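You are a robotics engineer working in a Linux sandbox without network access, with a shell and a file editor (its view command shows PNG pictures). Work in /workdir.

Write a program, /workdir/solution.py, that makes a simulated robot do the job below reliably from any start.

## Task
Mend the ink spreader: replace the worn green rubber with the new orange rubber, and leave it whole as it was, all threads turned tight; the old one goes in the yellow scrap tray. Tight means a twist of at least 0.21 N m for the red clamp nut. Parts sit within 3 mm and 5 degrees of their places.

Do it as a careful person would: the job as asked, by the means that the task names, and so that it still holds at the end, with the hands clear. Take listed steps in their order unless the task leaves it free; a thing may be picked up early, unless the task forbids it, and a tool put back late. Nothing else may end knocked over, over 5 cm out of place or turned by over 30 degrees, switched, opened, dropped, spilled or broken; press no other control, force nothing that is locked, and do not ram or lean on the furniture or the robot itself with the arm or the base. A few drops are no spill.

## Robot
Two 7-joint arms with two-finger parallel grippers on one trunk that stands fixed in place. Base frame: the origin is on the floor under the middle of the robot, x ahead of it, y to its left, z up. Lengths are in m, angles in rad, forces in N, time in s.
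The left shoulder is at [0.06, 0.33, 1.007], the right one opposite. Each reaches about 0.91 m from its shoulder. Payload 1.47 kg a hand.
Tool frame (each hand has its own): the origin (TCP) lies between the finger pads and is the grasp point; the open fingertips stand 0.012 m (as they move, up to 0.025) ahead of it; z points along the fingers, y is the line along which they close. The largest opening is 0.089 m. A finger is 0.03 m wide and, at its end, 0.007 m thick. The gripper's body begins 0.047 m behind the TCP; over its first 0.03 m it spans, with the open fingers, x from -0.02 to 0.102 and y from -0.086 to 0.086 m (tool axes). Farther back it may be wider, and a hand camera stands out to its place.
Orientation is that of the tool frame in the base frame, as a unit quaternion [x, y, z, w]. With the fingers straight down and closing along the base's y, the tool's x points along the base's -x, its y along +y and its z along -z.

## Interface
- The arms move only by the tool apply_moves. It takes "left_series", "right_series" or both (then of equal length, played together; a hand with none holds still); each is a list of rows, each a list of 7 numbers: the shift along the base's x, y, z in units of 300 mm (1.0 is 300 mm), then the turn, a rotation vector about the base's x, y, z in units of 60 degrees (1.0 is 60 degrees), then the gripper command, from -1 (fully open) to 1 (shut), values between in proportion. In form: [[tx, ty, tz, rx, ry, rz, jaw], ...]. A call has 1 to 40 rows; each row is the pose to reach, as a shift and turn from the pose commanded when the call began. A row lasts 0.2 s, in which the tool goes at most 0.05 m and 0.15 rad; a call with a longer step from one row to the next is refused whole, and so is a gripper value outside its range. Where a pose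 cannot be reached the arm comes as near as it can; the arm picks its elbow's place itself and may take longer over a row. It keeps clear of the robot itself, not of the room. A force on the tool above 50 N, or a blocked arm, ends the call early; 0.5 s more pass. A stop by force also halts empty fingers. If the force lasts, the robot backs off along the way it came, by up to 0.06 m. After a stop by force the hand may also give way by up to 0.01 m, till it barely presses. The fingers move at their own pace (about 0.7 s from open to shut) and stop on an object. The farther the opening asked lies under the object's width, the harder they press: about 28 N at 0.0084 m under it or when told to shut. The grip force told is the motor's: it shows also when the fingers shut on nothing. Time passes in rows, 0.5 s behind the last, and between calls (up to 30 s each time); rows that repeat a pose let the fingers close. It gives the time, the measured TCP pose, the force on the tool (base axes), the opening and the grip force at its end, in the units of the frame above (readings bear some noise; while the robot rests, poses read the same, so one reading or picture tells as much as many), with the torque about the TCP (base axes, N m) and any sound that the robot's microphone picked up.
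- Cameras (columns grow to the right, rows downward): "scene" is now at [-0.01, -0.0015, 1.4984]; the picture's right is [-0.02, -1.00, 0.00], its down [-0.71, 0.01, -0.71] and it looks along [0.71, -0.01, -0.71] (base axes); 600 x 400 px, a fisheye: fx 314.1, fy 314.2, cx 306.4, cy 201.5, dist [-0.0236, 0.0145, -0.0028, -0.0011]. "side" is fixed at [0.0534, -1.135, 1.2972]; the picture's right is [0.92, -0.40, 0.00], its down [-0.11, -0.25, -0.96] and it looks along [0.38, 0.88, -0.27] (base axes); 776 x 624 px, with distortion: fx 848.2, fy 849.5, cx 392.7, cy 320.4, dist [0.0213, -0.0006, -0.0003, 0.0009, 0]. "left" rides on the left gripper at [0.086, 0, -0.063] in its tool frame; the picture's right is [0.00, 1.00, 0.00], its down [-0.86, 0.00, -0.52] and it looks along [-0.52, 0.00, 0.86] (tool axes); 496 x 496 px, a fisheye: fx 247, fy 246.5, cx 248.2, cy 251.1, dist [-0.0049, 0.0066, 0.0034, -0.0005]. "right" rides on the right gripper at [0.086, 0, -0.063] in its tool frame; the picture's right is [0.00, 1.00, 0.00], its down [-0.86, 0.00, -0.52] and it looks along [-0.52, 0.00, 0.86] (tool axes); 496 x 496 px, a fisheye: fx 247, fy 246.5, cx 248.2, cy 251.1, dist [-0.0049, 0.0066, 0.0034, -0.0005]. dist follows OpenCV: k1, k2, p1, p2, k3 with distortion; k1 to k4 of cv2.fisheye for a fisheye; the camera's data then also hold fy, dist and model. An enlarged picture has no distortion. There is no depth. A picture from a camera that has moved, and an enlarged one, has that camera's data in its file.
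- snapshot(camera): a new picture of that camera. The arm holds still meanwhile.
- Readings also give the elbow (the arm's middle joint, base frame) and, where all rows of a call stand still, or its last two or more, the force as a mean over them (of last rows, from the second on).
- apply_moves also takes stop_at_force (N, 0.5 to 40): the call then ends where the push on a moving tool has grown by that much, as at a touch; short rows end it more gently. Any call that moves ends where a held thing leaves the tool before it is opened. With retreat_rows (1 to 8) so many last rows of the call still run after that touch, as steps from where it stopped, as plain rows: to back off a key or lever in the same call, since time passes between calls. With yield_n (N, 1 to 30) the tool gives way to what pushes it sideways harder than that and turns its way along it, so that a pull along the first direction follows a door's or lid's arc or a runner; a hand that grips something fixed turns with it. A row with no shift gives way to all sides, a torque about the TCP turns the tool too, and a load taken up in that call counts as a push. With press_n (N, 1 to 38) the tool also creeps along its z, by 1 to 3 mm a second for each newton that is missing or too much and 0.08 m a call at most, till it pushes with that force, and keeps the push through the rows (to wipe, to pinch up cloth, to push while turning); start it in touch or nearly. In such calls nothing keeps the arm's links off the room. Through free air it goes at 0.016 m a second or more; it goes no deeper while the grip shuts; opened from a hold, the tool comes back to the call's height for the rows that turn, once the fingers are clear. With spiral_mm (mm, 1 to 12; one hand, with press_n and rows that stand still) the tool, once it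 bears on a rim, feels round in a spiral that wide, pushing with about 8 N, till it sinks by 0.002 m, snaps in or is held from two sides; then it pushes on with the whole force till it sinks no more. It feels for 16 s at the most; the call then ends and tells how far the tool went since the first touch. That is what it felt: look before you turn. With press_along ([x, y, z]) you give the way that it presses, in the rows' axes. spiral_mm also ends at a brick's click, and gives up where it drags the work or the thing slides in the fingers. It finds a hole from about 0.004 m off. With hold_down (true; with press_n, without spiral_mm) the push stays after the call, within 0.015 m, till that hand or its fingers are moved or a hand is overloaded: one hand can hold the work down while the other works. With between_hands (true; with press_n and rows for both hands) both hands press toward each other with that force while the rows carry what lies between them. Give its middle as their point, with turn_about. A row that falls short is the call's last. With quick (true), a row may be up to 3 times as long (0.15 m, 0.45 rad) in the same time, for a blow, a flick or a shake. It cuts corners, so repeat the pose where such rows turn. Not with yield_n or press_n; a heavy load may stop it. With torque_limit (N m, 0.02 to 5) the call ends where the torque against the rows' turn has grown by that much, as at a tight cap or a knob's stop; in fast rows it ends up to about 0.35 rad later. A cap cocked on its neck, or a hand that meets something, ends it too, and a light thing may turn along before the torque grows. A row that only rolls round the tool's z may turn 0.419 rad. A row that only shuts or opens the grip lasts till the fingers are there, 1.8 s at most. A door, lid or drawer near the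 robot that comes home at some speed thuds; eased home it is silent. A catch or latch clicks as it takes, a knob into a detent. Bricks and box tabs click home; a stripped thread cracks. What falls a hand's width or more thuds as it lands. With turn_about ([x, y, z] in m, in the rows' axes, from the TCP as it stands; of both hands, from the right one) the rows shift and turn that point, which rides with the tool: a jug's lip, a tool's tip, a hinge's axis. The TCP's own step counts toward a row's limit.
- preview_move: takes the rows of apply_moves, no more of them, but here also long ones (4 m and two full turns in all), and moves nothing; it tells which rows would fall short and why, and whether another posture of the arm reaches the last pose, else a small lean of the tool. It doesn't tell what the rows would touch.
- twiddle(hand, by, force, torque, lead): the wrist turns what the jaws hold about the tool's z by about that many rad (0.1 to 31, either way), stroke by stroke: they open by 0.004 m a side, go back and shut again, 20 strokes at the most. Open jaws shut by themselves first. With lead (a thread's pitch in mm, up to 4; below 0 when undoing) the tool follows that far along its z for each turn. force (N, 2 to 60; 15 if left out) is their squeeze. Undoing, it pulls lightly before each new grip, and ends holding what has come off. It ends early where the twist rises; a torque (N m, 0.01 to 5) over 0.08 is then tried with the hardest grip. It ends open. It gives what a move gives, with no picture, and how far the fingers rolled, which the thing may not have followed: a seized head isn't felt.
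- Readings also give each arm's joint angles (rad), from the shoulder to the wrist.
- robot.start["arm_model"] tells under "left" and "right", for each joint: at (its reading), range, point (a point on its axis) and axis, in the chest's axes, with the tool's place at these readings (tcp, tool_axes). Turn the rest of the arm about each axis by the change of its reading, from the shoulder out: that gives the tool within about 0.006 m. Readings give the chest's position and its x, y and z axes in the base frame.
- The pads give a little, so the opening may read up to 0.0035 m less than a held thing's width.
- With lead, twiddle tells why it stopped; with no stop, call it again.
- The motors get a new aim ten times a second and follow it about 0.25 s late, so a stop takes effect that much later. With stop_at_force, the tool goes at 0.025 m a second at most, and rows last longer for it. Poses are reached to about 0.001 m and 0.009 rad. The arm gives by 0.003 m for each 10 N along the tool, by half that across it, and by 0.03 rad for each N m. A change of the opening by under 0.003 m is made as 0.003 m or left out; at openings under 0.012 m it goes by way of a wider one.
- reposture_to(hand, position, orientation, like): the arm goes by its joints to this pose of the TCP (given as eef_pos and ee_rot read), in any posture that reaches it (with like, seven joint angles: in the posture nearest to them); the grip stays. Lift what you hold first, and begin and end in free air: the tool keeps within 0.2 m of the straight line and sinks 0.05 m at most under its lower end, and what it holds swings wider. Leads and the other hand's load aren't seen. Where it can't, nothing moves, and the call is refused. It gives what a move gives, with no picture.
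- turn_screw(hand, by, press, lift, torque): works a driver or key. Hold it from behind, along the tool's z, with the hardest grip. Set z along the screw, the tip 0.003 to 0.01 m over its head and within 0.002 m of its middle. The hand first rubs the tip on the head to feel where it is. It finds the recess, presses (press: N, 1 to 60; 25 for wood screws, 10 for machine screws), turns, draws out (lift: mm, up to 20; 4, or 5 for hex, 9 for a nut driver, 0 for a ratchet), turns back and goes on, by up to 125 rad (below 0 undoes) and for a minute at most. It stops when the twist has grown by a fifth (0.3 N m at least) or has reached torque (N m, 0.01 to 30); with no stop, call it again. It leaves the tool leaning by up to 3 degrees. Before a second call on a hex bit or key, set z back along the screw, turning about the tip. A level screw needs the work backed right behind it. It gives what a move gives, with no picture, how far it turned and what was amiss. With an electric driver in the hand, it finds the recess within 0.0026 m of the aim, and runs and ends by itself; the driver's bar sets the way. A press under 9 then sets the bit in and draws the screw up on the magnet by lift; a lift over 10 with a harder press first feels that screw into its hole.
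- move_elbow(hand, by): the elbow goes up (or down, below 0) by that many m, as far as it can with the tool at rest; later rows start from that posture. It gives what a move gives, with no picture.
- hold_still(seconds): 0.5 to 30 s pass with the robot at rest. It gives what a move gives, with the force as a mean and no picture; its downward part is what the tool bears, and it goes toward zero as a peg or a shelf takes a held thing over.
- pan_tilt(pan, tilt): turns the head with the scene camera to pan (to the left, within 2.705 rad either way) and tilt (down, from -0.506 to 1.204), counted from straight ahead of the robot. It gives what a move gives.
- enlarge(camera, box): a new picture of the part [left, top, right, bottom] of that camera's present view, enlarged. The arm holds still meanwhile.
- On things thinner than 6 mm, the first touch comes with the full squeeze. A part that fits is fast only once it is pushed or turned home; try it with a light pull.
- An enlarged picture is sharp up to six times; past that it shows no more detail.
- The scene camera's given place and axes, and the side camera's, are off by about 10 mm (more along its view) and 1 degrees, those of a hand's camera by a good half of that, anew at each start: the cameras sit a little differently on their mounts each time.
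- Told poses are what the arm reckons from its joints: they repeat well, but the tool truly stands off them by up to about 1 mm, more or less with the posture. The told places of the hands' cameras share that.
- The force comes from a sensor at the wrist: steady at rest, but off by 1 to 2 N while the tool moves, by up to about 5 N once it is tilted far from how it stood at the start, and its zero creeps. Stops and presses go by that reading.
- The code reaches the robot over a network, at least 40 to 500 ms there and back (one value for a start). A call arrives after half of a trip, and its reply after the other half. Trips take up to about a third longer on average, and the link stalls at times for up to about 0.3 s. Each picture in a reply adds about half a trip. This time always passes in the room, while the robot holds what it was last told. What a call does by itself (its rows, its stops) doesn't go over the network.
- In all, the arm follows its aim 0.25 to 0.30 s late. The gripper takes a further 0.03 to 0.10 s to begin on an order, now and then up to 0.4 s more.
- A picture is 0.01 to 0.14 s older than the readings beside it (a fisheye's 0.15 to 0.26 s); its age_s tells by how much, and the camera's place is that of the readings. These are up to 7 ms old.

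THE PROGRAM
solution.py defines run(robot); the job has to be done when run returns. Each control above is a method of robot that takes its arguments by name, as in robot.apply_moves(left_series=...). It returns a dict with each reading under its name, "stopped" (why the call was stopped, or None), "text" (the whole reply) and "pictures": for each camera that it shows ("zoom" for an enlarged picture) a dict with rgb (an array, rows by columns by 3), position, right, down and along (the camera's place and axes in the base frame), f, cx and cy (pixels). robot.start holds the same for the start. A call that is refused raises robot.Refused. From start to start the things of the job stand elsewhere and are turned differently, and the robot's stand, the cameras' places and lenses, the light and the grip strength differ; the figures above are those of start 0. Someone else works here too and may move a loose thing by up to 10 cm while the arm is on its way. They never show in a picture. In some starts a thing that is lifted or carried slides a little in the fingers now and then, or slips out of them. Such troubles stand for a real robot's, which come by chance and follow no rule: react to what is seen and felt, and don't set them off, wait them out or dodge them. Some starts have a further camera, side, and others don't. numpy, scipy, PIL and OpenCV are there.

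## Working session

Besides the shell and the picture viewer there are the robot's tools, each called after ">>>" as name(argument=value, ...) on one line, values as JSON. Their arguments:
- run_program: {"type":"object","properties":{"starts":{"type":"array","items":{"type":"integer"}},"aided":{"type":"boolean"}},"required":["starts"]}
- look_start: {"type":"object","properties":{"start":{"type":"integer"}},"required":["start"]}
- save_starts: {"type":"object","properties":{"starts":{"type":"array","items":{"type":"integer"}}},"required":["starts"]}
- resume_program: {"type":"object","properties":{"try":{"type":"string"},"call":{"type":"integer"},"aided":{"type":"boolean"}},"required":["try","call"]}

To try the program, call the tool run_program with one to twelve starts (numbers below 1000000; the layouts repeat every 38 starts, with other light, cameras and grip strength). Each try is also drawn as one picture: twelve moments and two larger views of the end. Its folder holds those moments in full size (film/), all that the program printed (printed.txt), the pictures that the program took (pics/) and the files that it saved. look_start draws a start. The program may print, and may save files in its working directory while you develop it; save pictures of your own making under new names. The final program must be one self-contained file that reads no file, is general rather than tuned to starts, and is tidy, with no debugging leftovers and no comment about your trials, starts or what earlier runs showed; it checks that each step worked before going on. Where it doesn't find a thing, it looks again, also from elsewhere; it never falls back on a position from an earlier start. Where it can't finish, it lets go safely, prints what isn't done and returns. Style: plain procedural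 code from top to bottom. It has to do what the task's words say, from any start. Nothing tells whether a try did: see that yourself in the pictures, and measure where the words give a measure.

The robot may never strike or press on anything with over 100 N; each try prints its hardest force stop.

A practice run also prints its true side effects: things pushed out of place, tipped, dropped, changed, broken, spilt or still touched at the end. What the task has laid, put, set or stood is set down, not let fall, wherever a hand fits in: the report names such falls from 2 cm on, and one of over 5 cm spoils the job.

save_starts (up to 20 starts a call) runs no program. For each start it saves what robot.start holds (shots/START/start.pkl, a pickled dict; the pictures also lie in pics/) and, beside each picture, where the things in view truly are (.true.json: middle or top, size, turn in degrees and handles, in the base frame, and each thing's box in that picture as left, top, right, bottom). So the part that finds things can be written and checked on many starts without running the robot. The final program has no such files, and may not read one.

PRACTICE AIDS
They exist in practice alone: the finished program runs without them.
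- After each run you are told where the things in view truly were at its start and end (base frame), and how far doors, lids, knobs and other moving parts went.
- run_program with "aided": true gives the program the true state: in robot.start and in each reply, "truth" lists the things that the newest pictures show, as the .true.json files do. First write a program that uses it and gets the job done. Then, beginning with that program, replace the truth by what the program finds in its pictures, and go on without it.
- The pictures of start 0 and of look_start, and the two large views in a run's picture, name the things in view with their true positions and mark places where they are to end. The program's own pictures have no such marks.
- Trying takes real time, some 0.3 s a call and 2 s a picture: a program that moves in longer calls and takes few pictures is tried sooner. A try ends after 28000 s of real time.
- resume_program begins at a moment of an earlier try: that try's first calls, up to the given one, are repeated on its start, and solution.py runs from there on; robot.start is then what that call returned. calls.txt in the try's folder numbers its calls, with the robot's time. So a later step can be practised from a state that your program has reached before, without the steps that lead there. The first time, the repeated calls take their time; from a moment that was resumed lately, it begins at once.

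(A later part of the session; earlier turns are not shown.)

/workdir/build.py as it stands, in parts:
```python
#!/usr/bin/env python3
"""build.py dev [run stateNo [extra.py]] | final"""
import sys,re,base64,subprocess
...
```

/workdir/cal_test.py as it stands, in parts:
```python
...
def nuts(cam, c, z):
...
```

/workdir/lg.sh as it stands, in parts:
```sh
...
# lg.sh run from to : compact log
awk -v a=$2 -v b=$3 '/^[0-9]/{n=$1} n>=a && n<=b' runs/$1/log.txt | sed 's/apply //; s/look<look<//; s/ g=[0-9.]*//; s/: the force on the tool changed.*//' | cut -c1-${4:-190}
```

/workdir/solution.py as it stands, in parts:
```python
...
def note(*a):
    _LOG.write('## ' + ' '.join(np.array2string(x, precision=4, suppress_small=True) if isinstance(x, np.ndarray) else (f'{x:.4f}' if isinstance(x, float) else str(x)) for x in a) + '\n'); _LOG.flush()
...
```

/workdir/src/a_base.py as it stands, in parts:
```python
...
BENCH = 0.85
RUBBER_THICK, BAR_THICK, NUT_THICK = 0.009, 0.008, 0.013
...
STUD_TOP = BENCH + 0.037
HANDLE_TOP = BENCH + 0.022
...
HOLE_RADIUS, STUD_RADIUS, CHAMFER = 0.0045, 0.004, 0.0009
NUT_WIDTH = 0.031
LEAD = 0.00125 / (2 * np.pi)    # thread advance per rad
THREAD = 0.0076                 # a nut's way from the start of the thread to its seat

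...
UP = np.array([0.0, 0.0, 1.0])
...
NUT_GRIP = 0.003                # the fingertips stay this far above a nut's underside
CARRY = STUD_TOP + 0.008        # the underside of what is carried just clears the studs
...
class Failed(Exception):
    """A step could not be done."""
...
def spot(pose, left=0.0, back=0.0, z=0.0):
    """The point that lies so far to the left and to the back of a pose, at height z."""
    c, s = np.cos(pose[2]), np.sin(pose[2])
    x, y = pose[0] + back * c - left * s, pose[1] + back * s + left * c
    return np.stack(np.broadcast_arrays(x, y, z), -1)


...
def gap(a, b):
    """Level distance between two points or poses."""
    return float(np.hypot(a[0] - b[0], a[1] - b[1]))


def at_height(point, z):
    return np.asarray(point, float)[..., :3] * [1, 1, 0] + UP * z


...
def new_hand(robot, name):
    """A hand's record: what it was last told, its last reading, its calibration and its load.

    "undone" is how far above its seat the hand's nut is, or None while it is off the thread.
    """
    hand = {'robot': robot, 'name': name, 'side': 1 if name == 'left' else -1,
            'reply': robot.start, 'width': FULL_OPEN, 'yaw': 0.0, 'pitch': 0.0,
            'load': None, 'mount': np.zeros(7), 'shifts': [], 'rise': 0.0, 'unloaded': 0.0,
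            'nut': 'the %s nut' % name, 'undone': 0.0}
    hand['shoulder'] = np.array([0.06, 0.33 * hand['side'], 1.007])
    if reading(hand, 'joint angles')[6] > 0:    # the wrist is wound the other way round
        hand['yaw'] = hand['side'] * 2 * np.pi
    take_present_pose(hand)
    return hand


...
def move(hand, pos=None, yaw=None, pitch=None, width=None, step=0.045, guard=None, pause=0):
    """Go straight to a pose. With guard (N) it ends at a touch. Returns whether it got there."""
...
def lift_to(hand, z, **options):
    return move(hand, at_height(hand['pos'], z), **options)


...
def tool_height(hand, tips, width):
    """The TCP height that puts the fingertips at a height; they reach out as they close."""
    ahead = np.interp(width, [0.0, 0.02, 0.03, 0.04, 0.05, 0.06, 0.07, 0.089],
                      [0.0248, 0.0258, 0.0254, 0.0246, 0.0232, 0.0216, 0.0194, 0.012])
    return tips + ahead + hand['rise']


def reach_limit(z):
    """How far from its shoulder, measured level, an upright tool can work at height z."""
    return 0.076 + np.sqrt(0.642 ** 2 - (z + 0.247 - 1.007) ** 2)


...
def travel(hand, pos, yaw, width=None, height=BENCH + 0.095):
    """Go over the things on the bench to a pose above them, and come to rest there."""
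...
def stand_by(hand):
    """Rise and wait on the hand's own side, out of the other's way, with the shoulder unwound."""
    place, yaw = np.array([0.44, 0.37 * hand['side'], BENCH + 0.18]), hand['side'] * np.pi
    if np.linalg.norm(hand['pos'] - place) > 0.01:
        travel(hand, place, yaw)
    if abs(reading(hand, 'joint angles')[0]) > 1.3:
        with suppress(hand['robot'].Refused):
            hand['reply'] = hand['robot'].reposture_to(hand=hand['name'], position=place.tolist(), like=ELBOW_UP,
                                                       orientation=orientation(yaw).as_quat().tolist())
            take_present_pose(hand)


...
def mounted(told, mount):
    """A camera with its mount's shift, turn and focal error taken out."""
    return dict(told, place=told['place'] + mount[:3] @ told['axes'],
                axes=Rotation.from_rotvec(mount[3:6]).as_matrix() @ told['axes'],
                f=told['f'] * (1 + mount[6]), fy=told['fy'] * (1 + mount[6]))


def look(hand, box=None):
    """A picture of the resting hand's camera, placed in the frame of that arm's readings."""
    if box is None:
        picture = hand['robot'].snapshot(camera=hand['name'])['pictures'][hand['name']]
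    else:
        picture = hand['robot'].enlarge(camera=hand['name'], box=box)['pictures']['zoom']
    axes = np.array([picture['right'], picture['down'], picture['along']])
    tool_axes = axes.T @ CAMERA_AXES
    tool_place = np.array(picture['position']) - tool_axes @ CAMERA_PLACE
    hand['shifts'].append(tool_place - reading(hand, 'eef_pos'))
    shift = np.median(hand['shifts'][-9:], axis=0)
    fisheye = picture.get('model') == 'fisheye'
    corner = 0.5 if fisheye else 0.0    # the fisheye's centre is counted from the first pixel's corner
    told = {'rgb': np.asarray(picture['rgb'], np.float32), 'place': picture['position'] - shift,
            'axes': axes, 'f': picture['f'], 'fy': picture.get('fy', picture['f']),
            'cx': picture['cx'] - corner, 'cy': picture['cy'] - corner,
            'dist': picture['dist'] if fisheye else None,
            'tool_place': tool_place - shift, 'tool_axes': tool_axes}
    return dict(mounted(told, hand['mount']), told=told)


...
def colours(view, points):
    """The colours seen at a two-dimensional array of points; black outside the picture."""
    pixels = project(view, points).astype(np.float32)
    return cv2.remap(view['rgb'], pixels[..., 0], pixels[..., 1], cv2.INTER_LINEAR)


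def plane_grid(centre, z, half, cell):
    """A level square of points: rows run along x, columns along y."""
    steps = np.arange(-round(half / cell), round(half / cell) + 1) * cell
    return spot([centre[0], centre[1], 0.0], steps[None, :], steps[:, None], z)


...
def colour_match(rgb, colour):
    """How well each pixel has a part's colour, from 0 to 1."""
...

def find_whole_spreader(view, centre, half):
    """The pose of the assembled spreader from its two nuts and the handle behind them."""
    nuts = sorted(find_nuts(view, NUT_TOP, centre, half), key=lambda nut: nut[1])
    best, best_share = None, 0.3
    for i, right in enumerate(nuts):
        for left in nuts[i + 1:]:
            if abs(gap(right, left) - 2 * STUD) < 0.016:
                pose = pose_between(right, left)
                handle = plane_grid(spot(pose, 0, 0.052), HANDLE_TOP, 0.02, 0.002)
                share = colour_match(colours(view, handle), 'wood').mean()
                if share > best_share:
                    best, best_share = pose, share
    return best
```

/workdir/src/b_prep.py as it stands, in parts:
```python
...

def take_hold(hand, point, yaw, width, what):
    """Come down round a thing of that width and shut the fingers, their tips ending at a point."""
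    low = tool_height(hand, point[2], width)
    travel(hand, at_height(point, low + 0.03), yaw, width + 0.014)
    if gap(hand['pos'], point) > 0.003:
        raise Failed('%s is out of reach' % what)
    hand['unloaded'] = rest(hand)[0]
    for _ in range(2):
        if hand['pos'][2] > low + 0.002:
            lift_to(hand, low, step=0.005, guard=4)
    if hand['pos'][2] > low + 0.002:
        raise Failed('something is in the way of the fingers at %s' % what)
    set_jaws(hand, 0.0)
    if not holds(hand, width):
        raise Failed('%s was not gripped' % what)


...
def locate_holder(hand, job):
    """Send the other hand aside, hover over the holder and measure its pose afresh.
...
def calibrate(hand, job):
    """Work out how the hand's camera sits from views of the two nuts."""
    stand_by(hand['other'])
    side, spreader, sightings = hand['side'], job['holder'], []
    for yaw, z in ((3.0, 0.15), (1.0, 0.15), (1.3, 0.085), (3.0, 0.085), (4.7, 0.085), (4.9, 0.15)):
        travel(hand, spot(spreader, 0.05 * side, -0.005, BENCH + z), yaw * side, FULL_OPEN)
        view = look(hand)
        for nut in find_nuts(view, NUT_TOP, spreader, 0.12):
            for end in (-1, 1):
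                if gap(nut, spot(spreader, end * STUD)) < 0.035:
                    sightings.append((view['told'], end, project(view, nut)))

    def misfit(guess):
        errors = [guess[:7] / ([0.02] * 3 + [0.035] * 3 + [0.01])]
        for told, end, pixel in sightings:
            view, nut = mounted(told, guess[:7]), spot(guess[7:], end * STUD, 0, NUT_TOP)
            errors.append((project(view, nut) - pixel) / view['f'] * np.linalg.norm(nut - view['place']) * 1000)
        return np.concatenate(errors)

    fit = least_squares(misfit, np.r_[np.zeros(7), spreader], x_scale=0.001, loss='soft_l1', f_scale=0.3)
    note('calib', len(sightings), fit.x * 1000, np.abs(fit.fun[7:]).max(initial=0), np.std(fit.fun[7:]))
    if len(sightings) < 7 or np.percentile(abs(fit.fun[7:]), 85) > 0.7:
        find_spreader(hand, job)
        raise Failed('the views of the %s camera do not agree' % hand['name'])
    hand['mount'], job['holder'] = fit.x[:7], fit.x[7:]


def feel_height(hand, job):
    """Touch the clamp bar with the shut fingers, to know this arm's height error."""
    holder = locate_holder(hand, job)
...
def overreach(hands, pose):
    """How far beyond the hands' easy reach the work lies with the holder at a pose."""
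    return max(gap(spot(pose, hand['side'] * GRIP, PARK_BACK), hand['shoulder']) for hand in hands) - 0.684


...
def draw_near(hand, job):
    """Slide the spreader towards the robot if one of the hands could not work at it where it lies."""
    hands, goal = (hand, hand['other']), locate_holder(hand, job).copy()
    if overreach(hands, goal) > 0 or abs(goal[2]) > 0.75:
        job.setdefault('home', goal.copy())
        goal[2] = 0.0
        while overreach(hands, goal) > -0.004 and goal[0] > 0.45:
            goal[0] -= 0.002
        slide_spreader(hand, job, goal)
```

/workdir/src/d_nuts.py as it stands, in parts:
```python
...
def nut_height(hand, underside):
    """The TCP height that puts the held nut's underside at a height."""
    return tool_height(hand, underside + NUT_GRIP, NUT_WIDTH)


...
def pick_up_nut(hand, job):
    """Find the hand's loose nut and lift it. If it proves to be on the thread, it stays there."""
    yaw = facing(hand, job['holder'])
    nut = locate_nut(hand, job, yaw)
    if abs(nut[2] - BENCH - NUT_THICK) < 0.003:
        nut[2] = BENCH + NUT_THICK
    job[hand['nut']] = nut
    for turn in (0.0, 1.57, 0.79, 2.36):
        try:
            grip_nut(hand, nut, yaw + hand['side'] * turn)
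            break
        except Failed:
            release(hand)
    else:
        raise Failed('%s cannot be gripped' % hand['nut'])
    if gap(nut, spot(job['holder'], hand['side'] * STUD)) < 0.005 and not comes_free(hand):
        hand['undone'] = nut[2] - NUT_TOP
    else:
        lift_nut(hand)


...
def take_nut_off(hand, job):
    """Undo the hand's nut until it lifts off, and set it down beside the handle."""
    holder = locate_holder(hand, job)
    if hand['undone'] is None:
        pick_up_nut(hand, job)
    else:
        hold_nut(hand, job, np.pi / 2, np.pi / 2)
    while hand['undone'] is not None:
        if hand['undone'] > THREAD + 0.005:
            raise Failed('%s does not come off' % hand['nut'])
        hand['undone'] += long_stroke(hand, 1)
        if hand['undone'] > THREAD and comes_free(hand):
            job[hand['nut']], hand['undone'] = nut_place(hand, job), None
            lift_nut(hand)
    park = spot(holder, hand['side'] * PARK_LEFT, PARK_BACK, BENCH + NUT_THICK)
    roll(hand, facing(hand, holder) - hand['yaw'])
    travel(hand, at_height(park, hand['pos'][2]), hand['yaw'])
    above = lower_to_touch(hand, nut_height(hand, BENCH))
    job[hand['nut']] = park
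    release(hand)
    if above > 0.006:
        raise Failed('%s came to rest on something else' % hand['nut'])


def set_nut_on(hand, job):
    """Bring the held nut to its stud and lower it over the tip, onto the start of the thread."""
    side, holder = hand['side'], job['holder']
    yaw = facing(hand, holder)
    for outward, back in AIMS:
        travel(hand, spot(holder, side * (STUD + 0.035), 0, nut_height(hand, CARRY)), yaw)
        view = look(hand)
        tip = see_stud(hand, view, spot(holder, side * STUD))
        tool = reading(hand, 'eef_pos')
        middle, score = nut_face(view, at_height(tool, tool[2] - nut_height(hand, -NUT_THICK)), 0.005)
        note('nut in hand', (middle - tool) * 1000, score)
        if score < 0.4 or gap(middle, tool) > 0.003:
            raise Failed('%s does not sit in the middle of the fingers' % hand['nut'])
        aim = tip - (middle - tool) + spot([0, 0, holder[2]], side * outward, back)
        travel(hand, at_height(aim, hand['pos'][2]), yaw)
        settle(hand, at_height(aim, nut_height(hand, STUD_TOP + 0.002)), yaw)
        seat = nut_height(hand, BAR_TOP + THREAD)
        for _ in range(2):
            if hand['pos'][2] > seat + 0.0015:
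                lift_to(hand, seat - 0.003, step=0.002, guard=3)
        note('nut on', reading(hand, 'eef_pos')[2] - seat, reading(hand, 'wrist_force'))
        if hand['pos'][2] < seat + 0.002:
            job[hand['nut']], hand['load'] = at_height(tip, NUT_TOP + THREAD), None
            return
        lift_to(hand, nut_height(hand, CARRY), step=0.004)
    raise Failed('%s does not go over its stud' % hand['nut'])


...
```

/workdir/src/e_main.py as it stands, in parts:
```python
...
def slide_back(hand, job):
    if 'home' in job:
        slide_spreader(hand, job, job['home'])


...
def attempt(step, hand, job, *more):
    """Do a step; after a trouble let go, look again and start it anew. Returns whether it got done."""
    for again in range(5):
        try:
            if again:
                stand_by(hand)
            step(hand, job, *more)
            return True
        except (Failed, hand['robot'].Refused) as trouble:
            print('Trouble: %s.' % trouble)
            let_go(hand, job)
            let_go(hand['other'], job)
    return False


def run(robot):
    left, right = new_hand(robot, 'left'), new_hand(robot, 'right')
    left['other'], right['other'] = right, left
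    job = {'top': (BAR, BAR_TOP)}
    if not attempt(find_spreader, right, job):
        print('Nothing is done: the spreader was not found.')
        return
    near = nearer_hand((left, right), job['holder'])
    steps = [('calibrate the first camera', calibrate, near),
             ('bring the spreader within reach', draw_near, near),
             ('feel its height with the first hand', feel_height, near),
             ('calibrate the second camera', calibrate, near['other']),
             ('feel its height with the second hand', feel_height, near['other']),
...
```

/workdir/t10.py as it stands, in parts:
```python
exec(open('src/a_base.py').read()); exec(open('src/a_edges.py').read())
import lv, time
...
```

```bash
cd /workdir; sed -n 378,410p runs/022_start761/log.txt | sed 's/apply //; s/look<look<//; s/ g=[0-9.]*//; s/F=.*T=[^w]*//' | cut -c1-330
```

```text
## STEP take the clamp bar off 286 578.9000
287 travel<locate_holder<take_bar_off r t=579.8 p=[0.6648, -0.0393, 0.9406] yaw=-89.8 pit=0.2 w=0.048 q=[3.1, -1.2, -1.6, 0.9, -1.3, 1.7, -0.7]
288 travel<locate_holder<take_bar_off r t=581.3 p=[0.6047, 0.0058, 0.9713] yaw=-89.8 pit=0.1 w=0.0649 q=[3.0, -1.2, -1.5, 1.1, -1.2, 1.8, -0.5]
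289 snaps locate_holder pic83
      truth: holder [0.638, 0.049, 0.868] -88/0; bar [0.601, 0.047, 0.871] -88/0; nut [0.665, -0.037, 0.856] -91/0; old [0.592, 0.047, 0.862] -88/0
## holder [0.6005 0.0457 0.0698] 0.8628 [0.6006 0.0465 0.0525] [1.     0.8056 1.     1.     0.7083 0.7083]
290 travel<locate_strip<take_strip r t=584.6 p=[0.6025, 0.0057, 0.976] yaw=-87.1 pit=0.2 w=0.0649 q=[3.0, -1.2, -1.5, 1.1, -1.2, 1.8, -0.6]
291 snaps locate_strip pic84
## see the clamp bar 0.8231 [0.6007 0.0466 0.0526 0.8741 0.0002] [1.     0.8333 1.     1.     0.75   0.7917]
292 travel<take_hold<take_strip r t=586.5 p=[0.6038, -0.0224, 0.9185] yaw=-87.2 pit=0.2 w=0.04 q=[2.9, -1.2, -1.6, 1.3, -1.2, 1.7, -0.5]
293 hold_ rest<take_hold<take_strip r t=587.7 p=[0.6039, -0.0223, 0.9187] yaw=-87.2 pit=0.2 w=0.04 q=[2.9, -1.2, -1.6, 1.3, -1.2, 1.7, -0.5]
294 take_hold<take_strip<take_bar_off r t=589.8 p=[0.6035, -0.0221, 0.8905] yaw=-87.2 pit=0.2 w=0.04 q=[2.9, -1.3, -1.6, 1.4, -1.3, 1.6, -0.5]
295 set_jaws<take_hold<take_strip r t=590.9 p=[0.6037, -0.0223, 0.892] yaw=-87.3 pit=0.3 w=0.026 q=[2.9, -1.3, -1.6, 1.4, -1.3, 1.6, -0.5]
296 snaps grip_shift pic85
## grip [ 1.3904 -0.3516 -1.403   0.8696  1.2125] [0.7778 0.6667    nan 1.        nan 0.5417]
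297 take_strip<take_bar_off r t=592.3 p=[0.6037, -0.0223, 0.8943] yaw=-87.2 pit=-0.0 w=0.026 q=[2.9, -1.3, -1.6, 1.4, -1.3, 1.6, -0.5]
298 hold_ rest<pull<take_strip r t=593.5 p=[0.6037, -0.0224, 0.8948] yaw=-87.2 pit=-0.1 w=0.026 q=[2.9, -1.3, -1.6, 1.4, -1.3, 1.6, -0.5]
299 take_strip<take_bar_off r t=595.4 p=[0.6038, -0.0227, 0.9173] yaw=-87.2 pit=-0.1 w=0.026 q=[2.9, -1.2, -1.6, 1.3, -1.2, 1.7, -0.6]
300 hold_ rest<pull<take_strip r t=596.5 p=[0.6039, -0.0229, 0.917] yaw=-87.2 pit=-0.1 w=0.026 q=[2.9, -1.2, -1.6, 1.3, -1.2, 1.7, -0.6]
301 snaps grip_shift pic86
      truth: bar [0.601, 0.047, 0.895] -88/0
## grip [ 1.5702 -0.4789  2.8149  0.8821 -6.4154] [0.7778 0.7778    nan 1.        nan 0.8333]
302 carry_strip<take_strip<take_bar_off r t=598.1 p=[0.6038, -0.0234, 0.9166] yaw=-87.6 pit=0.3 w=0.026 q=[2.9, -1.2, -1.6, 1.3, -1.2, 1.7, -0.5]
303 carry_strip<set_strip_down<take_bar_off r t=599.2 p=[0.6569, -0.021, 0.9165] yaw=-87.7 pit=0.2 w=0.026 q=[3.1, -1.3, -1.6, 1.0, -1.3, 1.7, -0.7] !! right hand out of reach, approached as far as the arm can: row 2 (row 2: joint 1 at its end (1 is at the shoulder); short by 0.007 m and 0.0 rad)
## PRINT Trouble: the right hand cannot get to its place.
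304 let_go r t=600.4 p=[0.657, -0.0224, 0.9208] yaw=-87.7 pit=0.5 w=0.026 q=[3.1, -1.2, -1.6, 1.0, -1.3, 1.7, -0.7]
305 let_go r t=601.9 p=[0.6049, -0.0232, 0.9209] yaw=-87.2 pit=0.4 w=0.026 q=[2.9, -1.2, -1.6, 1.3, -1.2, 1.7, -0.6]
306 lower_to_touch<let_go r t=605.0 p=[0.6046, -0.0232, 0.892] yaw=-87.2 pit=0.4 w=0.026 q=[2.9, -1.2, -1.6, 1.4, -1.2, 1.6, -0.5] !! stopped in row 12 (right hand): the force on the tool changed by as much as was asked; the commanded pose now lies on the row's line, as far along as the tool got
## touch -0.0005
307 set_jaws<release<let_go r t=606.1 p=[0.6047, -0.0233, 0.8921] yaw=-87.2 pit=0.4 w=0.0416 q=[2.9, -1.2, -1.6, 1.4, -1.2, 1.6, -0.5]
308 release<let_go r t=607.4 p=[0.6041, -0.0224, 0.9401] yaw=-87.2 pit=0.4 w=0.0416 q=[2.9, -1.2, -1.6, 1.3, -1.2, 1.7, -0.6]
309 travel<stand_by r t=608.3 p=[0.6043, -0.0228, 0.9451] yaw=-87.2 pit=0.4 w=0.0416 q=[2.9, -1.2, -1.6, 1.3, -1.2, 1.7, -0.6]
310 travel<stand_by r t=611.2 p=[0.4403, -0.3716, 1.03] yaw=-179.9 pit=0.3 w=0.0416 q=[1.5, -1.1, -1.0, 2.1, -0.9, 1.8, 0.7]
```

```bash
cd /workdir; grep -E '^[0-9]+ .* r t=|## STEP' runs/022_start761/log.txt | sed 's/apply //; s/ g=[0-9.]*//; s/F=.*T=[^w]*//; s/!!.*//; s/pit=[^ ]* w=[^ ]*//' | awk '/STEP/{print; next} {q=$0; sub(/.*q=/,"",q); split(q,a,","); k=int((substr(a[1],2)+10)*4); if(k!=last) print; last=k}' | head -70 | cut -c1-170; for r in runs/022*; do echo $r $(grep -E '^[0-9]+ .* r t=' $r/log.txt | sed 's/.*q=\[//' | awk -F, 'NR>20{if($1>a)a=$1; if($1<b)b=$1; if($2<c)c=$2} END{print a,b,c}') L $(grep -E '^[0-9]+ .* l t=' $r/log.txt | sed 's/.*q=\[//' | awk -F, 'NR>20{if($1>a)a=$1; if($1<b)b=$1; if($2<c)c=$2} END{print a,b,c}') repost $(grep -c '^[0-9]* repos' $r/log.txt); done
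```

```text
3 travel<survey<find_spreader r t=6.4 p=[0.5398, -0.1799, 1.0997] yaw=-8.3  q=[0.9, 0.1, -0.6, 1.6, 0.1, 1.5, -2.7]
## STEP calibrate the first camera 4 6.4000
5 travel<calibrate r t=9.8 p=[0.594, 0.0073, 1.0] yaw=-171.7  q=[1.1, 0.7, -0.9, 1.1, 0.5, 1.5, 0.2]
7 travel<calibrate r t=12.6 p=[0.5938, 0.0074, 1.0005] yaw=-57.2  q=[0.9, 0.6, -0.5, 1.1, 0.3, 1.4, -1.7]
9 travel<calibrate r t=14.6 p=[0.5936, 0.0069, 0.9348] yaw=-74.5  q=[1.0, 0.7, -0.6, 1.3, 0.4, 1.3, -1.5]
## STEP bring the spreader within reach 16 21.5000
29 travel<locate_holder<slide_spreader r t=43.7 p=[0.6049, 0.0068, 0.9746] yaw=-90.2  q=[0.9, 0.7, -0.6, 1.1, 0.4, 1.4, -1.2]
## STEP feel its height with the first hand 30 43.7000
33 travel<feel_height r t=50.1 p=[0.606, 0.0147, 0.9201] yaw=-89.7  q=[1.0, 0.7, -0.6, 1.2, 0.4, 1.3, -1.2]
35 feel_height r t=53.8 p=[0.6054, 0.0146, 0.9447] yaw=-89.7  q=[0.9, 0.7, -0.6, 1.2, 0.4, 1.3, -1.2]
## STEP calibrate the second camera 35 53.8000
## STEP feel its height with the second hand 48 71.6000
## STEP loosen the nuts 108 213.8000
110 travel<locate_holder<loosen_nuts r t=220.4 p=[0.6042, 0.0072, 0.9746] yaw=-90.6  q=[1.0, 0.7, -0.7, 1.1, 0.4, 1.4, -1.2]
## STEP take the left nut off 136 258.1000
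## STEP take the right nut off 238 482.2000
241 travel<locate_holder<take_nut_off r t=489.1 p=[0.6041, 0.0074, 0.9746] yaw=-90.8  q=[3.1, -1.0, -1.7, 1.1, -1.0, 1.7, -0.6]
243 travel<locate_nut<hold_nut r t=492.8 p=[0.6043, -0.0847, 0.9482] yaw=-89.8  q=[2.7, -1.0, -1.7, 1.4, -1.0, 1.6, -0.6]
245 travel<locate_nut<hold_nut r t=494.6 p=[0.6048, -0.0246, 0.9483] yaw=-89.8  q=[2.9, -1.0, -1.7, 1.3, -1.0, 1.6, -0.6]
252 roll<grip_again<long_stroke r t=504.1 p=[0.6034, -0.0251, 0.9031] yaw=81.1  q=[3.0, -0.8, -2.1, 1.4, -0.7, 1.3, 2.6]
254 roll<long_stroke<take_nut_off r t=509.2 p=[0.6039, -0.0258, 0.9049] yaw=36.7  q=[2.9, -1.2, -1.6, 1.3, -1.2, 1.6, -2.7]
256 roll<grip_again<long_stroke r t=513.9 p=[0.6038, -0.0249, 0.9044] yaw=83.5  q=[3.0, -0.8, -2.1, 1.4, -0.7, 1.3, 2.6]
258 roll<long_stroke<take_nut_off r t=518.6 p=[0.6041, -0.0245, 0.9056] yaw=38.8  q=[2.9, -1.2, -1.6, 1.3, -1.2, 1.6, -2.7]
260 roll<grip_again<long_stroke r t=523.2 p=[0.6035, -0.025, 0.9057] yaw=83.4  q=[3.0, -0.8, -2.1, 1.4, -0.7, 1.3, 2.6]
262 roll<long_stroke<take_nut_off r t=527.9 p=[0.6045, -0.0253, 0.9069] yaw=38.6  q=[2.9, -1.2, -1.6, 1.3, -1.2, 1.6, -2.7]
264 roll<grip_again<long_stroke r t=532.5 p=[0.6044, -0.0247, 0.9063] yaw=83.5  q=[3.0, -0.8, -2.1, 1.4, -0.7, 1.3, 2.6]
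266 roll<long_stroke<take_nut_off r t=537.1 p=[0.6034, -0.0247, 0.9077] yaw=38.9  q=[2.9, -1.2, -1.6, 1.3, -1.2, 1.6, -2.7]
268 roll<grip_again<long_stroke r t=541.7 p=[0.6035, -0.0242, 0.9068] yaw=83.7  q=[3.0, -0.8, -2.1, 1.4, -0.7, 1.3, 2.6]
270 roll<long_stroke<take_nut_off r t=546.5 p=[0.6039, -0.0249, 0.9086] yaw=39.0  q=[2.9, -1.2, -1.6, 1.3, -1.2, 1.6, -2.8]
272 roll<grip_again<long_stroke r t=551.1 p=[0.6043, -0.0249, 0.9083] yaw=83.7  q=[3.0, -0.8, -2.1, 1.4, -0.7, 1.3, 2.6]
274 roll<long_stroke<take_nut_off r t=556.2 p=[0.6035, -0.0247, 0.9101] yaw=38.9  q=[2.9, -1.2, -1.6, 1.3, -1.2, 1.6, -2.7]
276 roll<grip_again<long_stroke r t=560.9 p=[0.6035, -0.0248, 0.91] yaw=83.8  q=[3.0, -0.8, -2.1, 1.4, -0.7, 1.3, 2.6]
278 roll<long_stroke<take_nut_off r t=565.5 p=[0.6039, -0.0243, 0.9112] yaw=39.2  q=[2.9, -1.2, -1.6, 1.3, -1.2, 1.7, -2.8]
283 travel<take_nut_off r t=572.4 p=[0.6649, -0.0378, 0.9234] yaw=-89.6  q=[3.1, -1.2, -1.8, 1.0, -1.1, 1.6, -0.7]
## STEP take the clamp bar off 286 578.9000
292 travel<take_hold<take_strip r t=586.5 p=[0.6038, -0.0224, 0.9185] yaw=-87.2  q=[2.9, -1.2, -1.6, 1.3, -1.2, 1.7, -0.5]
303 carry_strip<set_strip_down<take_bar_off r t=599.2 p=[0.6569, -0.021, 0.9165] yaw=-87.7  q=[3.1, -1.3, -1.6, 1.0, -1.3, 1.7, -0.7] 
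305 let_go r t=601.9 p=[0.6049, -0.0232, 0.9209] yaw=-87.2  q=[2.9, -1.2, -1.6, 1.3, -1.2, 1.7, -0.6]
310 travel<stand_by r t=611.2 p=[0.4403, -0.3716, 1.03] yaw=-179.9  q=[1.5, -1.1, -1.0, 2.1, -0.9, 1.8, 0.7]
311 repos stand_by r t=613.5 p=[0.4403, -0.3703, 1.0292] yaw=-180.0  q=[0.3, -0.3, -0.3, 2.2, -0.1, 1.3, -0.0]
312 travel<locate_strip<take_strip r t=616.6 p=[0.6021, 0.0066, 0.9799] yaw=-87.2  q=[0.6, 0.6, 0.0, 1.2, -0.0, 1.4, -1.1]
## STEP put the worn rubber in the scrap tray 330 639.0000
332 travel<survey<locate_tray r t=643.0 p=[0.5391, -0.1794, 1.1005] yaw=-8.4  q=[0.2, 0.1, 0.1, 1.5, -0.0, 1.5, -2.7]
336 travel<locate_strip<take_strip r t=649.0 p=[0.6022, 0.0072, 0.9719] yaw=-86.9  q=[0.5, 0.6, 0.1, 1.2, -0.0, 1.4, -1.0]
349 carry_strip<set_strip_down<scrap_old_rubber r t=666.5 p=[0.5997, -0.3188, 0.9195] yaw=-90.1  q=[0.1, 0.3, -0.0, 1.8, 0.0, 1.0, -1.6]
## STEP put the new rubber on 359 678.5000
## STEP put the clamp bar on 400 738.8000
## STEP put the left nut on 441 790.7000
## STEP put the right nut on 500 889.9000
504 travel<locate_holder<put_nut_on r t=898.2 p=[0.6013, 0.0068, 0.9746] yaw=-87.4  q=[0.4, 0.6, 0.2, 1.2, -0.1, 1.4, -1.0]
506 travel<locate_nut<pick_up_nut r t=901.8 p=[0.6674, -0.0973, 0.9248] yaw=-87.7  q=[0.2, 0.7, 0.2, 1.2, -0.1, 1.3, -1.2]
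508 travel<locate_nut<pick_up_nut r t=903.6 p=[0.6649, -0.0375, 0.9243] yaw=-87.9  q=[0.3, 0.8, 0.2, 1.0, -0.1, 1.3, -1.1]
522 roll<grip_again<long_stroke r t=922.4 p=[0.5988, -0.0233, 0.9095] yaw=11.9  q=[0.1, 0.6, 0.5, 1.4, -0.3, 1.2, -2.6]
524 roll<long_stroke<put_nut_on r t=927.7 p=[0.5988, -0.0225, 0.9085] yaw=56.7  q=[0.8, 0.6, -0.4, 1.4, 0.2, 1.2, 2.5]
526 roll<grip_again<long_stroke r t=932.3 p=[0.5986, -0.0229, 0.9081] yaw=-0.0  q=[0.1, 0.6, 0.5, 1.4, -0.3, 1.2, -2.4]
528 roll<long_stroke<put_nut_on r t=936.9 p=[0.5986, -0.023, 0.9069] yaw=44.6  q=[0.8, 0.6, -0.4, 1.4, 0.3, 1.2, 2.7]
533 roll<grip_again<long_stroke r t=946.2 p=[0.5987, -0.0233, 0.9071] yaw=-1.4  q=[0.1, 0.6, 0.5, 1.4, -0.3, 1.2, -2.4]
535 roll<long_stroke<put_nut_on r t=951.3 p=[0.5983, -0.0248, 0.9061] yaw=43.5  q=[0.8, 0.6, -0.4, 1.4, 0.3, 1.2, 2.7]
537 roll<grip_again<long_stroke r t=956.1 p=[0.5982, -0.0239, 0.9055] yaw=-1.3  q=[0.1, 0.6, 0.5, 1.4, -0.3, 1.2, -2.4]
539 roll<long_stroke<put_nut_on r t=961.0 p=[0.5989, -0.024, 0.9046] yaw=43.4  q=[0.8, 0.6, -0.4, 1.4, 0.2, 1.2, 2.8]
541 roll<grip_again<long_stroke r t=966.4 p=[0.599, -0.0236, 0.9059] yaw=-1.3  q=[0.1, 0.6, 0.5, 1.4, -0.3, 1.2, -2.4]
543 roll<long_stroke<put_nut_on r t=971.6 p=[0.5987, -0.023, 0.9053] yaw=43.7  q=[0.8, 0.6, -0.4, 1.4, 0.3, 1.2, 2.7]
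545 roll<grip_again<long_stroke r t=976.3 p=[0.5982, -0.0234, 0.9047] yaw=-1.6  q=[0.1, 0.6, 0.5, 1.4, -0.3, 1.2, -2.4]
547 roll<long_stroke<put_nut_on r t=981.4 p=[0.5989, -0.0229, 0.904] yaw=43.1  q=[0.8, 0.6, -0.4, 1.4, 0.3, 1.2, 2.8]
## STEP tighten the nuts 549 983.4000
551 travel<locate_holder<tighten_nuts r t=987.2 p=[0.5993, -0.0082, 0.9599] yaw=157.9  q=[0.6, 0.6, -0.1, 1.3, 0.0, 1.3, 0.9]
552 travel<locate_holder<tighten_nuts r t=989.7 p=[0.5995, 0.0062, 0.9748] yaw=-88.1  q=[0.4, 0.6, 0.3, 1.2, -0.1, 1.4, -1.0]
554 travel<locate_nut<hold_nut r t=993.5 p=[0.6001, 0.0214, 0.9623] yaw=-179.7  q=[0.6, 0.6, -0.0, 1.2, 0.0, 1.3, 0.6]
555 travel<locate_nut<hold_nut r t=995.8 p=[0.6008, 0.0364, 0.9486] yaw=89.1  q=[0.8, 0.7, -0.3, 1.1, 0.2, 1.4, 2.1]
557 travel<locate_nut<hold_nut r t=997.6 p=[0.5995, -0.0243, 0.9485] yaw=89.0  q=[0.7, 0.6, -0.3, 1.4, 0.2, 1.3, 2.0]
runs/022_start761 3.1 -1.3 L 0.6 -0.8 -0.4 repost 1
runs/022_start762 1.2 -0.4 L 1.0 -0.3 repost 0
runs/022_start765 2.2 -0.1 -0.3 L 0.8 -0.4 -0.3 repost 1
runs/022_start766 1.6 -0.6 L 0.9 -0.2 -0.3 repost 0
runs/022_start769 1.9 -0.3 L 0.7 -0.4 -0.3 repost 1
runs/022_start771 1.8 -0.4 L 2.1 -0.6 -0.6 repost 2
runs/022_start772 1.3 -0.4 L 0.9 -0.3 -0.3 repost 1
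runs/022_start774 1.0 -0.1 -0.4 L 0.8 -0.5 -0.4 repost 1
runs/022_start775 1.8 -0.6 L 0.6 -0.3 -0.3 repost 0
runs/022_start777 1.2 -0.4 L 0.9 -0.1 -0.3 repost 0
runs/022_start778 1.6 -0.4 L 0.6 -0.3 -0.3 repost 0
runs/022_start782 0.8 -0.1 -0.4 L 0.7 -0.7 -0.4 repost 1
```

```bash
cd /workdir; for r in runs/020* runs/022*; do echo $r $(awk '/## twist/{ if(!d && $3>0.17){printf "%.1f ",$4; d=1} } /resists/{d=0}' $r/log.txt); done
```

```text
runs/020_start761
runs/020_start763 0.2 -0.2 -0.9
runs/020_start764 0.2 0.0 -0.3
runs/020_start767 0.3 -0.1 -0.5
runs/020_start770 0.3 -0.1 -0.5
runs/020_start773 0.1 -0.2 -0.3
runs/020_start779 0.1 -0.0 -0.3
runs/020_start780 0.2 -0.2 -0.9
runs/020_start784 0.2 -0.2 -0.9
runs/020_start789 0.2 -0.3 -0.5
runs/020_start792 -0.3 -0.6 -0.6
runs/020_start797 0.3 0.0 -0.3
runs/022_start761 0.2 -0.1 -0.5
runs/022_start762 0.3 -0.3 -0.9
runs/022_start765 0.3 -0.2 -0.9
runs/022_start766 0.1 0.1 -0.5
runs/022_start769 0.2 -0.2 -0.4
runs/022_start771
runs/022_start772 0.3 -0.2 -0.9
runs/022_start774 0.3 0.0 -0.4
runs/022_start775 0.3 -0.3 -0.6
runs/022_start777 -0.2 -0.1 -1.0
runs/022_start778 0.3 -0.1 -0.4
runs/022_start782 0.3 0.0 -0.4
```

```bash
cd /workdir; for r in runs/022*; do for h in l r; do echo $r $h $(grep -E "^[0-9]+ .*stand_by.* $h t=.*p=\[0\.4[34][0-9]*, -?0\.3[67]" $r/log.txt | sed 's/.*q=\[//; s/\].*//' | awk -F', ' '{printf "(%s,%s,%s) ",$1,$2,$3}'); done; done | cut -c1-250
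```

```text
runs/022_start761 l (0.1,-0.3,-0.2) (-0.4,-0.3,0.2) (-0.6,-0.4,0.4) (-0.5,-0.4,0.4) (-0.3,-0.3,0.2) (-0.7,-0.4,0.5)
runs/022_start761 r (0.9,-0.5,-0.8) (1.1,-0.7,-1.0) (1.5,-1.1,-1.0) (0.3,-0.3,-0.3) (0.0,-0.3,-0.1) (0.0,-0.3,-0.1) (0.1,-0.3,-0.2)
runs/022_start762 l (0.4,-0.4,-0.5) (0.3,-0.4,-0.4) (0.1,-0.3,-0.2) (0.1,-0.3,-0.1) (0.2,-0.3,-0.3) (0.2,-0.3,-0.3)
runs/022_start762 r (0.4,-0.4,-0.4) (0.5,-0.4,-0.5) (0.1,-0.3,-0.2) (0.0,-0.3,-0.1) (-0.0,-0.3,-0.1)
runs/022_start765 l (0.2,-0.3,-0.2) (-0.1,-0.3,-0.0) (-0.3,-0.3,0.1) (-0.4,-0.3,0.2) (-0.1,-0.3,0.0) (-0.2,-0.3,0.1)
runs/022_start765 r (0.9,-0.5,-0.8) (2.2,0.5,-2.4) (0.3,-0.3,-0.3) (-0.1,-0.3,0.0) (0.0,-0.3,-0.1) (0.0,-0.3,-0.1)
runs/022_start766 l (0.4,-0.4,-0.4) (0.2,-0.3,-0.3) (0.0,-0.3,-0.1) (-0.2,-0.3,0.1) (0.0,-0.3,-0.1) (-0.0,-0.3,-0.1)
runs/022_start766 r (0.7,-0.4,-0.7) (1.0,-0.6,-0.9) (0.7,-0.4,-0.7) (0.7,-0.4,-0.7) (0.7,-0.5,-0.7)
runs/022_start769 l (-0.0,-0.3,-0.1) (-0.1,-0.3,0.0) (-0.4,-0.3,0.3) (-0.4,-0.3,0.3) (-0.2,-0.3,0.1) (-0.2,-0.3,0.1)
runs/022_start769 r (1.0,-0.6,-0.9) (1.9,0.6,-2.3) (0.3,-0.3,-0.3) (0.2,-0.3,-0.2) (0.2,-0.3,-0.3) (0.2,-0.3,-0.2) (-0.0,-0.3,-0.1) (0.0,-0.3,-0.1) (-0.0,-0.3,-0.1)
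runs/022_start771 l (-0.0,-0.3,-0.1) (-0.2,-0.3,0.1) (-0.6,-0.4,0.4) (0.2,-0.3,-0.2) (0.4,-0.4,-0.4) (0.7,-0.4,-0.7) (1.0,-0.6,-0.8) (2.1,0.5,-2.4) (0.3,-0.3,-0.3)
runs/022_start771 r (1.8,0.7,-2.2) (0.3,-0.4,-0.3) (0.5,-0.4,-0.5) (0.2,-0.3,-0.3)
runs/022_start772 l (0.3,-0.3,-0.3) (0.1,-0.3,-0.1) (-0.2,-0.3,0.1) (-0.3,-0.3,0.1) (-0.0,-0.3,-0.1) (-0.1,-0.3,-0.0)
runs/022_start772 r (2.0,0.5,-2.3) (0.3,-0.3,-0.3) (0.6,-0.4,-0.6) (0.3,-0.3,-0.3) (0.3,-0.3,-0.4) (0.3,-0.4,-0.4)
runs/022_start774 l (0.0,-0.3,-0.1) (-0.1,-0.3,0.0) (-0.5,-0.3,0.3) (-0.5,-0.4,0.4) (-0.3,-0.3,0.1) (-0.3,-0.3,0.2)
runs/022_start774 r (2.1,0.5,-2.4) (0.3,-0.3,-0.3) (0.4,-0.4,-0.5) (-0.1,-0.3,-0.0) (-0.1,-0.3,-0.0) (-0.1,-0.3,-0.0)
runs/022_start775 l (0.0,-0.3,-0.1) (-0.1,-0.3,0.0) (-0.3,-0.3,0.1) (-0.3,-0.3,0.2) (-0.1,-0.3,0.0) (-0.1,-0.3,0.0)
runs/022_start775 r (0.7,-0.4,-0.7) (1.0,-0.6,-0.9) (0.5,-0.4,-0.5) (0.5,-0.4,-0.5) (0.6,-0.4,-0.6)
runs/022_start777 l (0.3,-0.4,-0.4) (0.1,-0.3,-0.2) (-0.1,-0.3,0.0) (-0.1,-0.3,-0.0) (0.1,-0.3,-0.2) (0.1,-0.3,-0.1)
runs/022_start777 r (0.4,-0.4,-0.4) (0.5,-0.4,-0.5) (0.3,-0.3,-0.3) (0.3,-0.3,-0.3)
runs/022_start778 l (0.2,-0.3,-0.2) (0.1,-0.3,-0.2) (-0.1,-0.3,-0.0) (-0.3,-0.3,0.1) (-0.1,-0.3,0.0) (-0.1,-0.3,0.0)
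runs/022_start778 r (0.6,-0.4,-0.6) (0.7,-0.4,-0.6) (0.2,-0.3,-0.2) (0.2,-0.3,-0.3)
runs/022_start782 l (-0.1,-0.3,-0.0) (-0.2,-0.3,0.1) (-0.6,-0.4,0.4) (-0.7,-0.4,0.5) (-0.3,-0.3,0.2) (-0.4,-0.3,0.2)
runs/022_start782 r (1.7,0.8,-2.2) (0.3,-0.4,-0.3) (0.4,-0.4,-0.5) (-0.1,-0.3,0.0) (-0.1,-0.3,-0.0) (-0.1,-0.3,-0.0)
```

```bash
cd /workdir; python3 - <<'E'
def sub(f,a,b):
    s=open('src/'+f).read(); assert s.count(a)==1,(f,a,s.count(a)); open('src/'+f,'w').write(s.replace(a,b))
sub('a_base.py',"[0]) > 1.3:","[0]) > 0.8:")
sub('a_base.py',"""'load': None, 'mount': np.zeros(7), 'shifts': [], 'rise': 0.0, 'unloaded': 0.0,""",
"""'load': None, 'mount': np.zeros(7), 'gains': np.ones(3), 'shifts': [], 'rise': 0.0, 'unloaded': 0.0,""")
sub('a_base.py',"""told = {'rgb': np.asarray(picture['rgb'], np.float32), 'place'""","""told = {'rgb': (picture['rgb'] * hand['gains']).astype(np.float32), 'place'""")
sub('a_base.py',"""NUT_WIDTH = 0.031
""","""NUT_WIDTH = 0.031
WOOD = np.array([1.155, 1.0, 0.844])    # the handle's hue in ordinary light
""")
sub('a_base.py',"""def find_whole_spreader(""",'''def handle_colours(view, pose):
    return colours(view, plane_grid(spot(pose, 0, 0.052), HANDLE_TOP, 0.02, 0.002))


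def find_whole_spreader(''')
sub('a_base.py',"""                handle = plane_grid(spot(pose, 0, 0.052), HANDLE_TOP, 0.02, 0.002)
                share = colour_match(colours(view, handle), 'wood').mean()
""","""                share = colour_match(handle_colours(view, pose), 'wood').mean()
""")
sub('b_prep.py','''"""Work out how the hand's camera sits from views of the two nuts."""''','''"""Work out how the hand's camera sits from views of the two nuts, and its colour cast from the handle."""''')
sub('b_prep.py',"""    hand['mount'], job['holder'] = fit.x[:7], fit.x[7:]
""","""    hand['mount'], job['holder'] = fit.x[:7], fit.x[7:]
    wood = np.median([handle_colours(mounted(told, hand['mount']), job['holder']) for told, _, _ in sightings], (0, 1, 2))
    hand['gains'] = np.clip(WOOD * wood[1] / wood, 0.8, 1.25)
    note('gains', hand['gains'])
""")
sub('b_prep.py','''def take_hold(hand, point, yaw, width, what):
    """Come down round a thing of that width and shut the fingers, their tips ending at a point."""
    low = tool_height(hand, point[2], width)
    travel(hand, at_height(point, low + 0.03), yaw, width + 0.014)
    if gap(hand['pos'], point) > 0.003:
        raise Failed('%s is out of reach' % what)
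''','''def need_in_reach(hand, point, width, what):
    """A thing too far off to be gripped is drawn nearer by the leaning fingers, and must then be found anew."""
    beyond = gap(point, hand['shoulder']) - reach_limit(tool_height(hand, point[2], width) + 0.03)
    if beyond > 0.002:
        outward = [*point[:2], np.arctan2(*(point - hand['shoulder'])[1::-1])]
        travel(hand, at_height(point, BENCH + 0.095), outward[2] + hand['side'] * np.pi, 0.014)
        move(hand, pitch=0.55, pause=2)
        if move(hand, spot(outward, 0, 0.7 * width + 0.018, BENCH + 0.08), step=0.01, guard=5):
            lift_to(hand, point[2] + 0.031, step=0.005, guard=4)
            move(hand, spot(outward, 0, width / 2 - beyond - 0.012, hand['pos'][2]), step=0.005, guard=8)
        raise Failed('%s lay out of reach' % what)


def take_hold(hand, point, yaw, width, what):
    """Come down round a thing of that width and shut the fingers, their tips ending at a point."""
    need_in_reach(hand, point, width, what)
    low = tool_height(hand, point[2], width)
    travel(hand, at_height(point, low + 0.03), yaw, width + 0.014)
''')
sub('d_nuts.py',"""    job[hand['nut']] = nut
    for turn""","""    job[hand['nut']] = nut
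    need_in_reach(hand, nut + UP * (NUT_GRIP - NUT_THICK), NUT_WIDTH, hand['nut'])
    for turn""")
sub('d_nuts.py',"""            return
        lift_to(hand, nut_height(hand, CARRY), step=0.004)
""","""            return
        if hand['pos'][2] > nut_height(hand, STUD_TOP + 0.0015):
            raise Failed('%s has slid down in the fingers' % hand['nut'])
        lift_to(hand, nut_height(hand, CARRY), step=0.004)
""")
sub('b_prep.py',"""    if overreach(hands, goal) > 0 or abs(goal[2]) > 0.75:
        job.setdefault('home', goal.copy())
""","""    job.setdefault('home', goal.copy())
    if overreach(hands, goal) > 0 or abs(goal[2]) > 0.75:
""")
sub('e_main.py',"""    if 'home' in job:
""","""    holder = locate_holder(hand, job)
    if gap(holder, job['home']) > 0.012 or abs(holder[2] - job['home'][2]) > 0.12:
""")
sub('e_main.py',"for again in range(5):","for again in range(8):")
sub('e_main.py',"    if not attempt(find_spreader, right, job):","    if not any(attempt(find_spreader, hand, job) for hand in (right, left)):")
s=open('build.py').read().replace("    if not attempt(find_spreader, right, job):","    if not any(attempt(find_spreader, hand, job) for hand in (right, left)):"); open('build.py','w').write(s)
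E
./build.py dev 022_start771 12; grep -n "start_at" solution.py | cut -c1-100
```

```text
undefined extra in run
unused: []
1433 solution.py
1391:    start_at = restore(left, right, job)
1414:        if done < start_at: continue
1415:        if done == start_at and 'extra' in globals() and extra(left, right, job): return
```

>>> resume_program(try="022_start771", call=310, aided=true)

```text
start 771: the program ran to its end; ended at 989 s after 269 calls; force stops 0; side effects: none; picture: runs/023_start771/film.png
truly, at the start (base frame, m): spreader holder middle [0.668, -0.072, 0.868], turned -86.0 degrees; new orange rubber middle [0.608, 0.238, 0.87], turned -89.0 degrees; clamp bar middle [0.632, -0.075, 0.871], turned -86.0 degrees; red clamp nut middle [0.627, -0.003, 0.881], turned -86.0 degrees; red clamp nut middle [0.636, -0.146, 0.881], turned -86.0 degrees; worn green rubber middle [0.623, -0.075, 0.862], turned -86.0 degrees; scrap top [0.591, -0.345, 0.854], turned -89.0 degrees; rubber stock board middle [0.608, 0.238, 0.858], turned -89.0 degrees; yellow scrap tray middle [0.591, -0.345, 0.862], turned -89.0 degrees
truly, at the end (base frame, m): spreader holder middle [0.668, -0.072, 0.868], turned -86.0 degrees; new orange rubber middle [0.623, -0.075, 0.862], turned -86.0 degrees; clamp bar middle [0.631, -0.075, 0.871], turned -86.0 degrees; red clamp nut middle [0.627, -0.002, 0.881], turned 149.0 degrees; red clamp nut middle [0.636, -0.146, 0.881], turned -87.0 degrees; worn green rubber middle [0.59, -0.346, 0.858], turned -90.0 degrees; scrap top [0.591, -0.345, 0.854], turned -89.0 degrees; yellow scrap tray middle [0.591, -0.345, 0.862], turned -89.0 degrees; rubber stock board middle [0.608, 0.238, 0.858], turned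 -89.0 degrees; first near wing screw middle [0.438, -0.696, 0.875], turned to 0.0 degrees (shut 0.0, open 180.0); first near register stop middle [0.443, -0.696, 0.843], slid to 0.0 (shut -0.04, open 0.04); front panel of the first station middle [0.677, -0.682, 0.85], its own corners [[0.638, -0.524, 0.85], [0.634, -0.825, 0.85], [0.74, -0.849, 0.85], [0.752, -0.53, 0.85]], 100% lying open; small squeegee middle [0.787, 0.57, 0.884], turned -90.0 degrees
truly, parts that move: first near wing screw turns from 0 (shut) to 180 (open) degrees: 0 at the start, 0 to 0 on the way, 0 at the end; first near register stop slides from -40 (shut) to 40 (open) mm: 0 at the start, 0 to 0 on the way, 0 at the end
Trouble: the left nut lay out of reach.
The left nut resists with 0.35 N m.
The right nut resists with 0.37 N m.
The left nut resists with 0.44 N m.
The spreader is mended.
```

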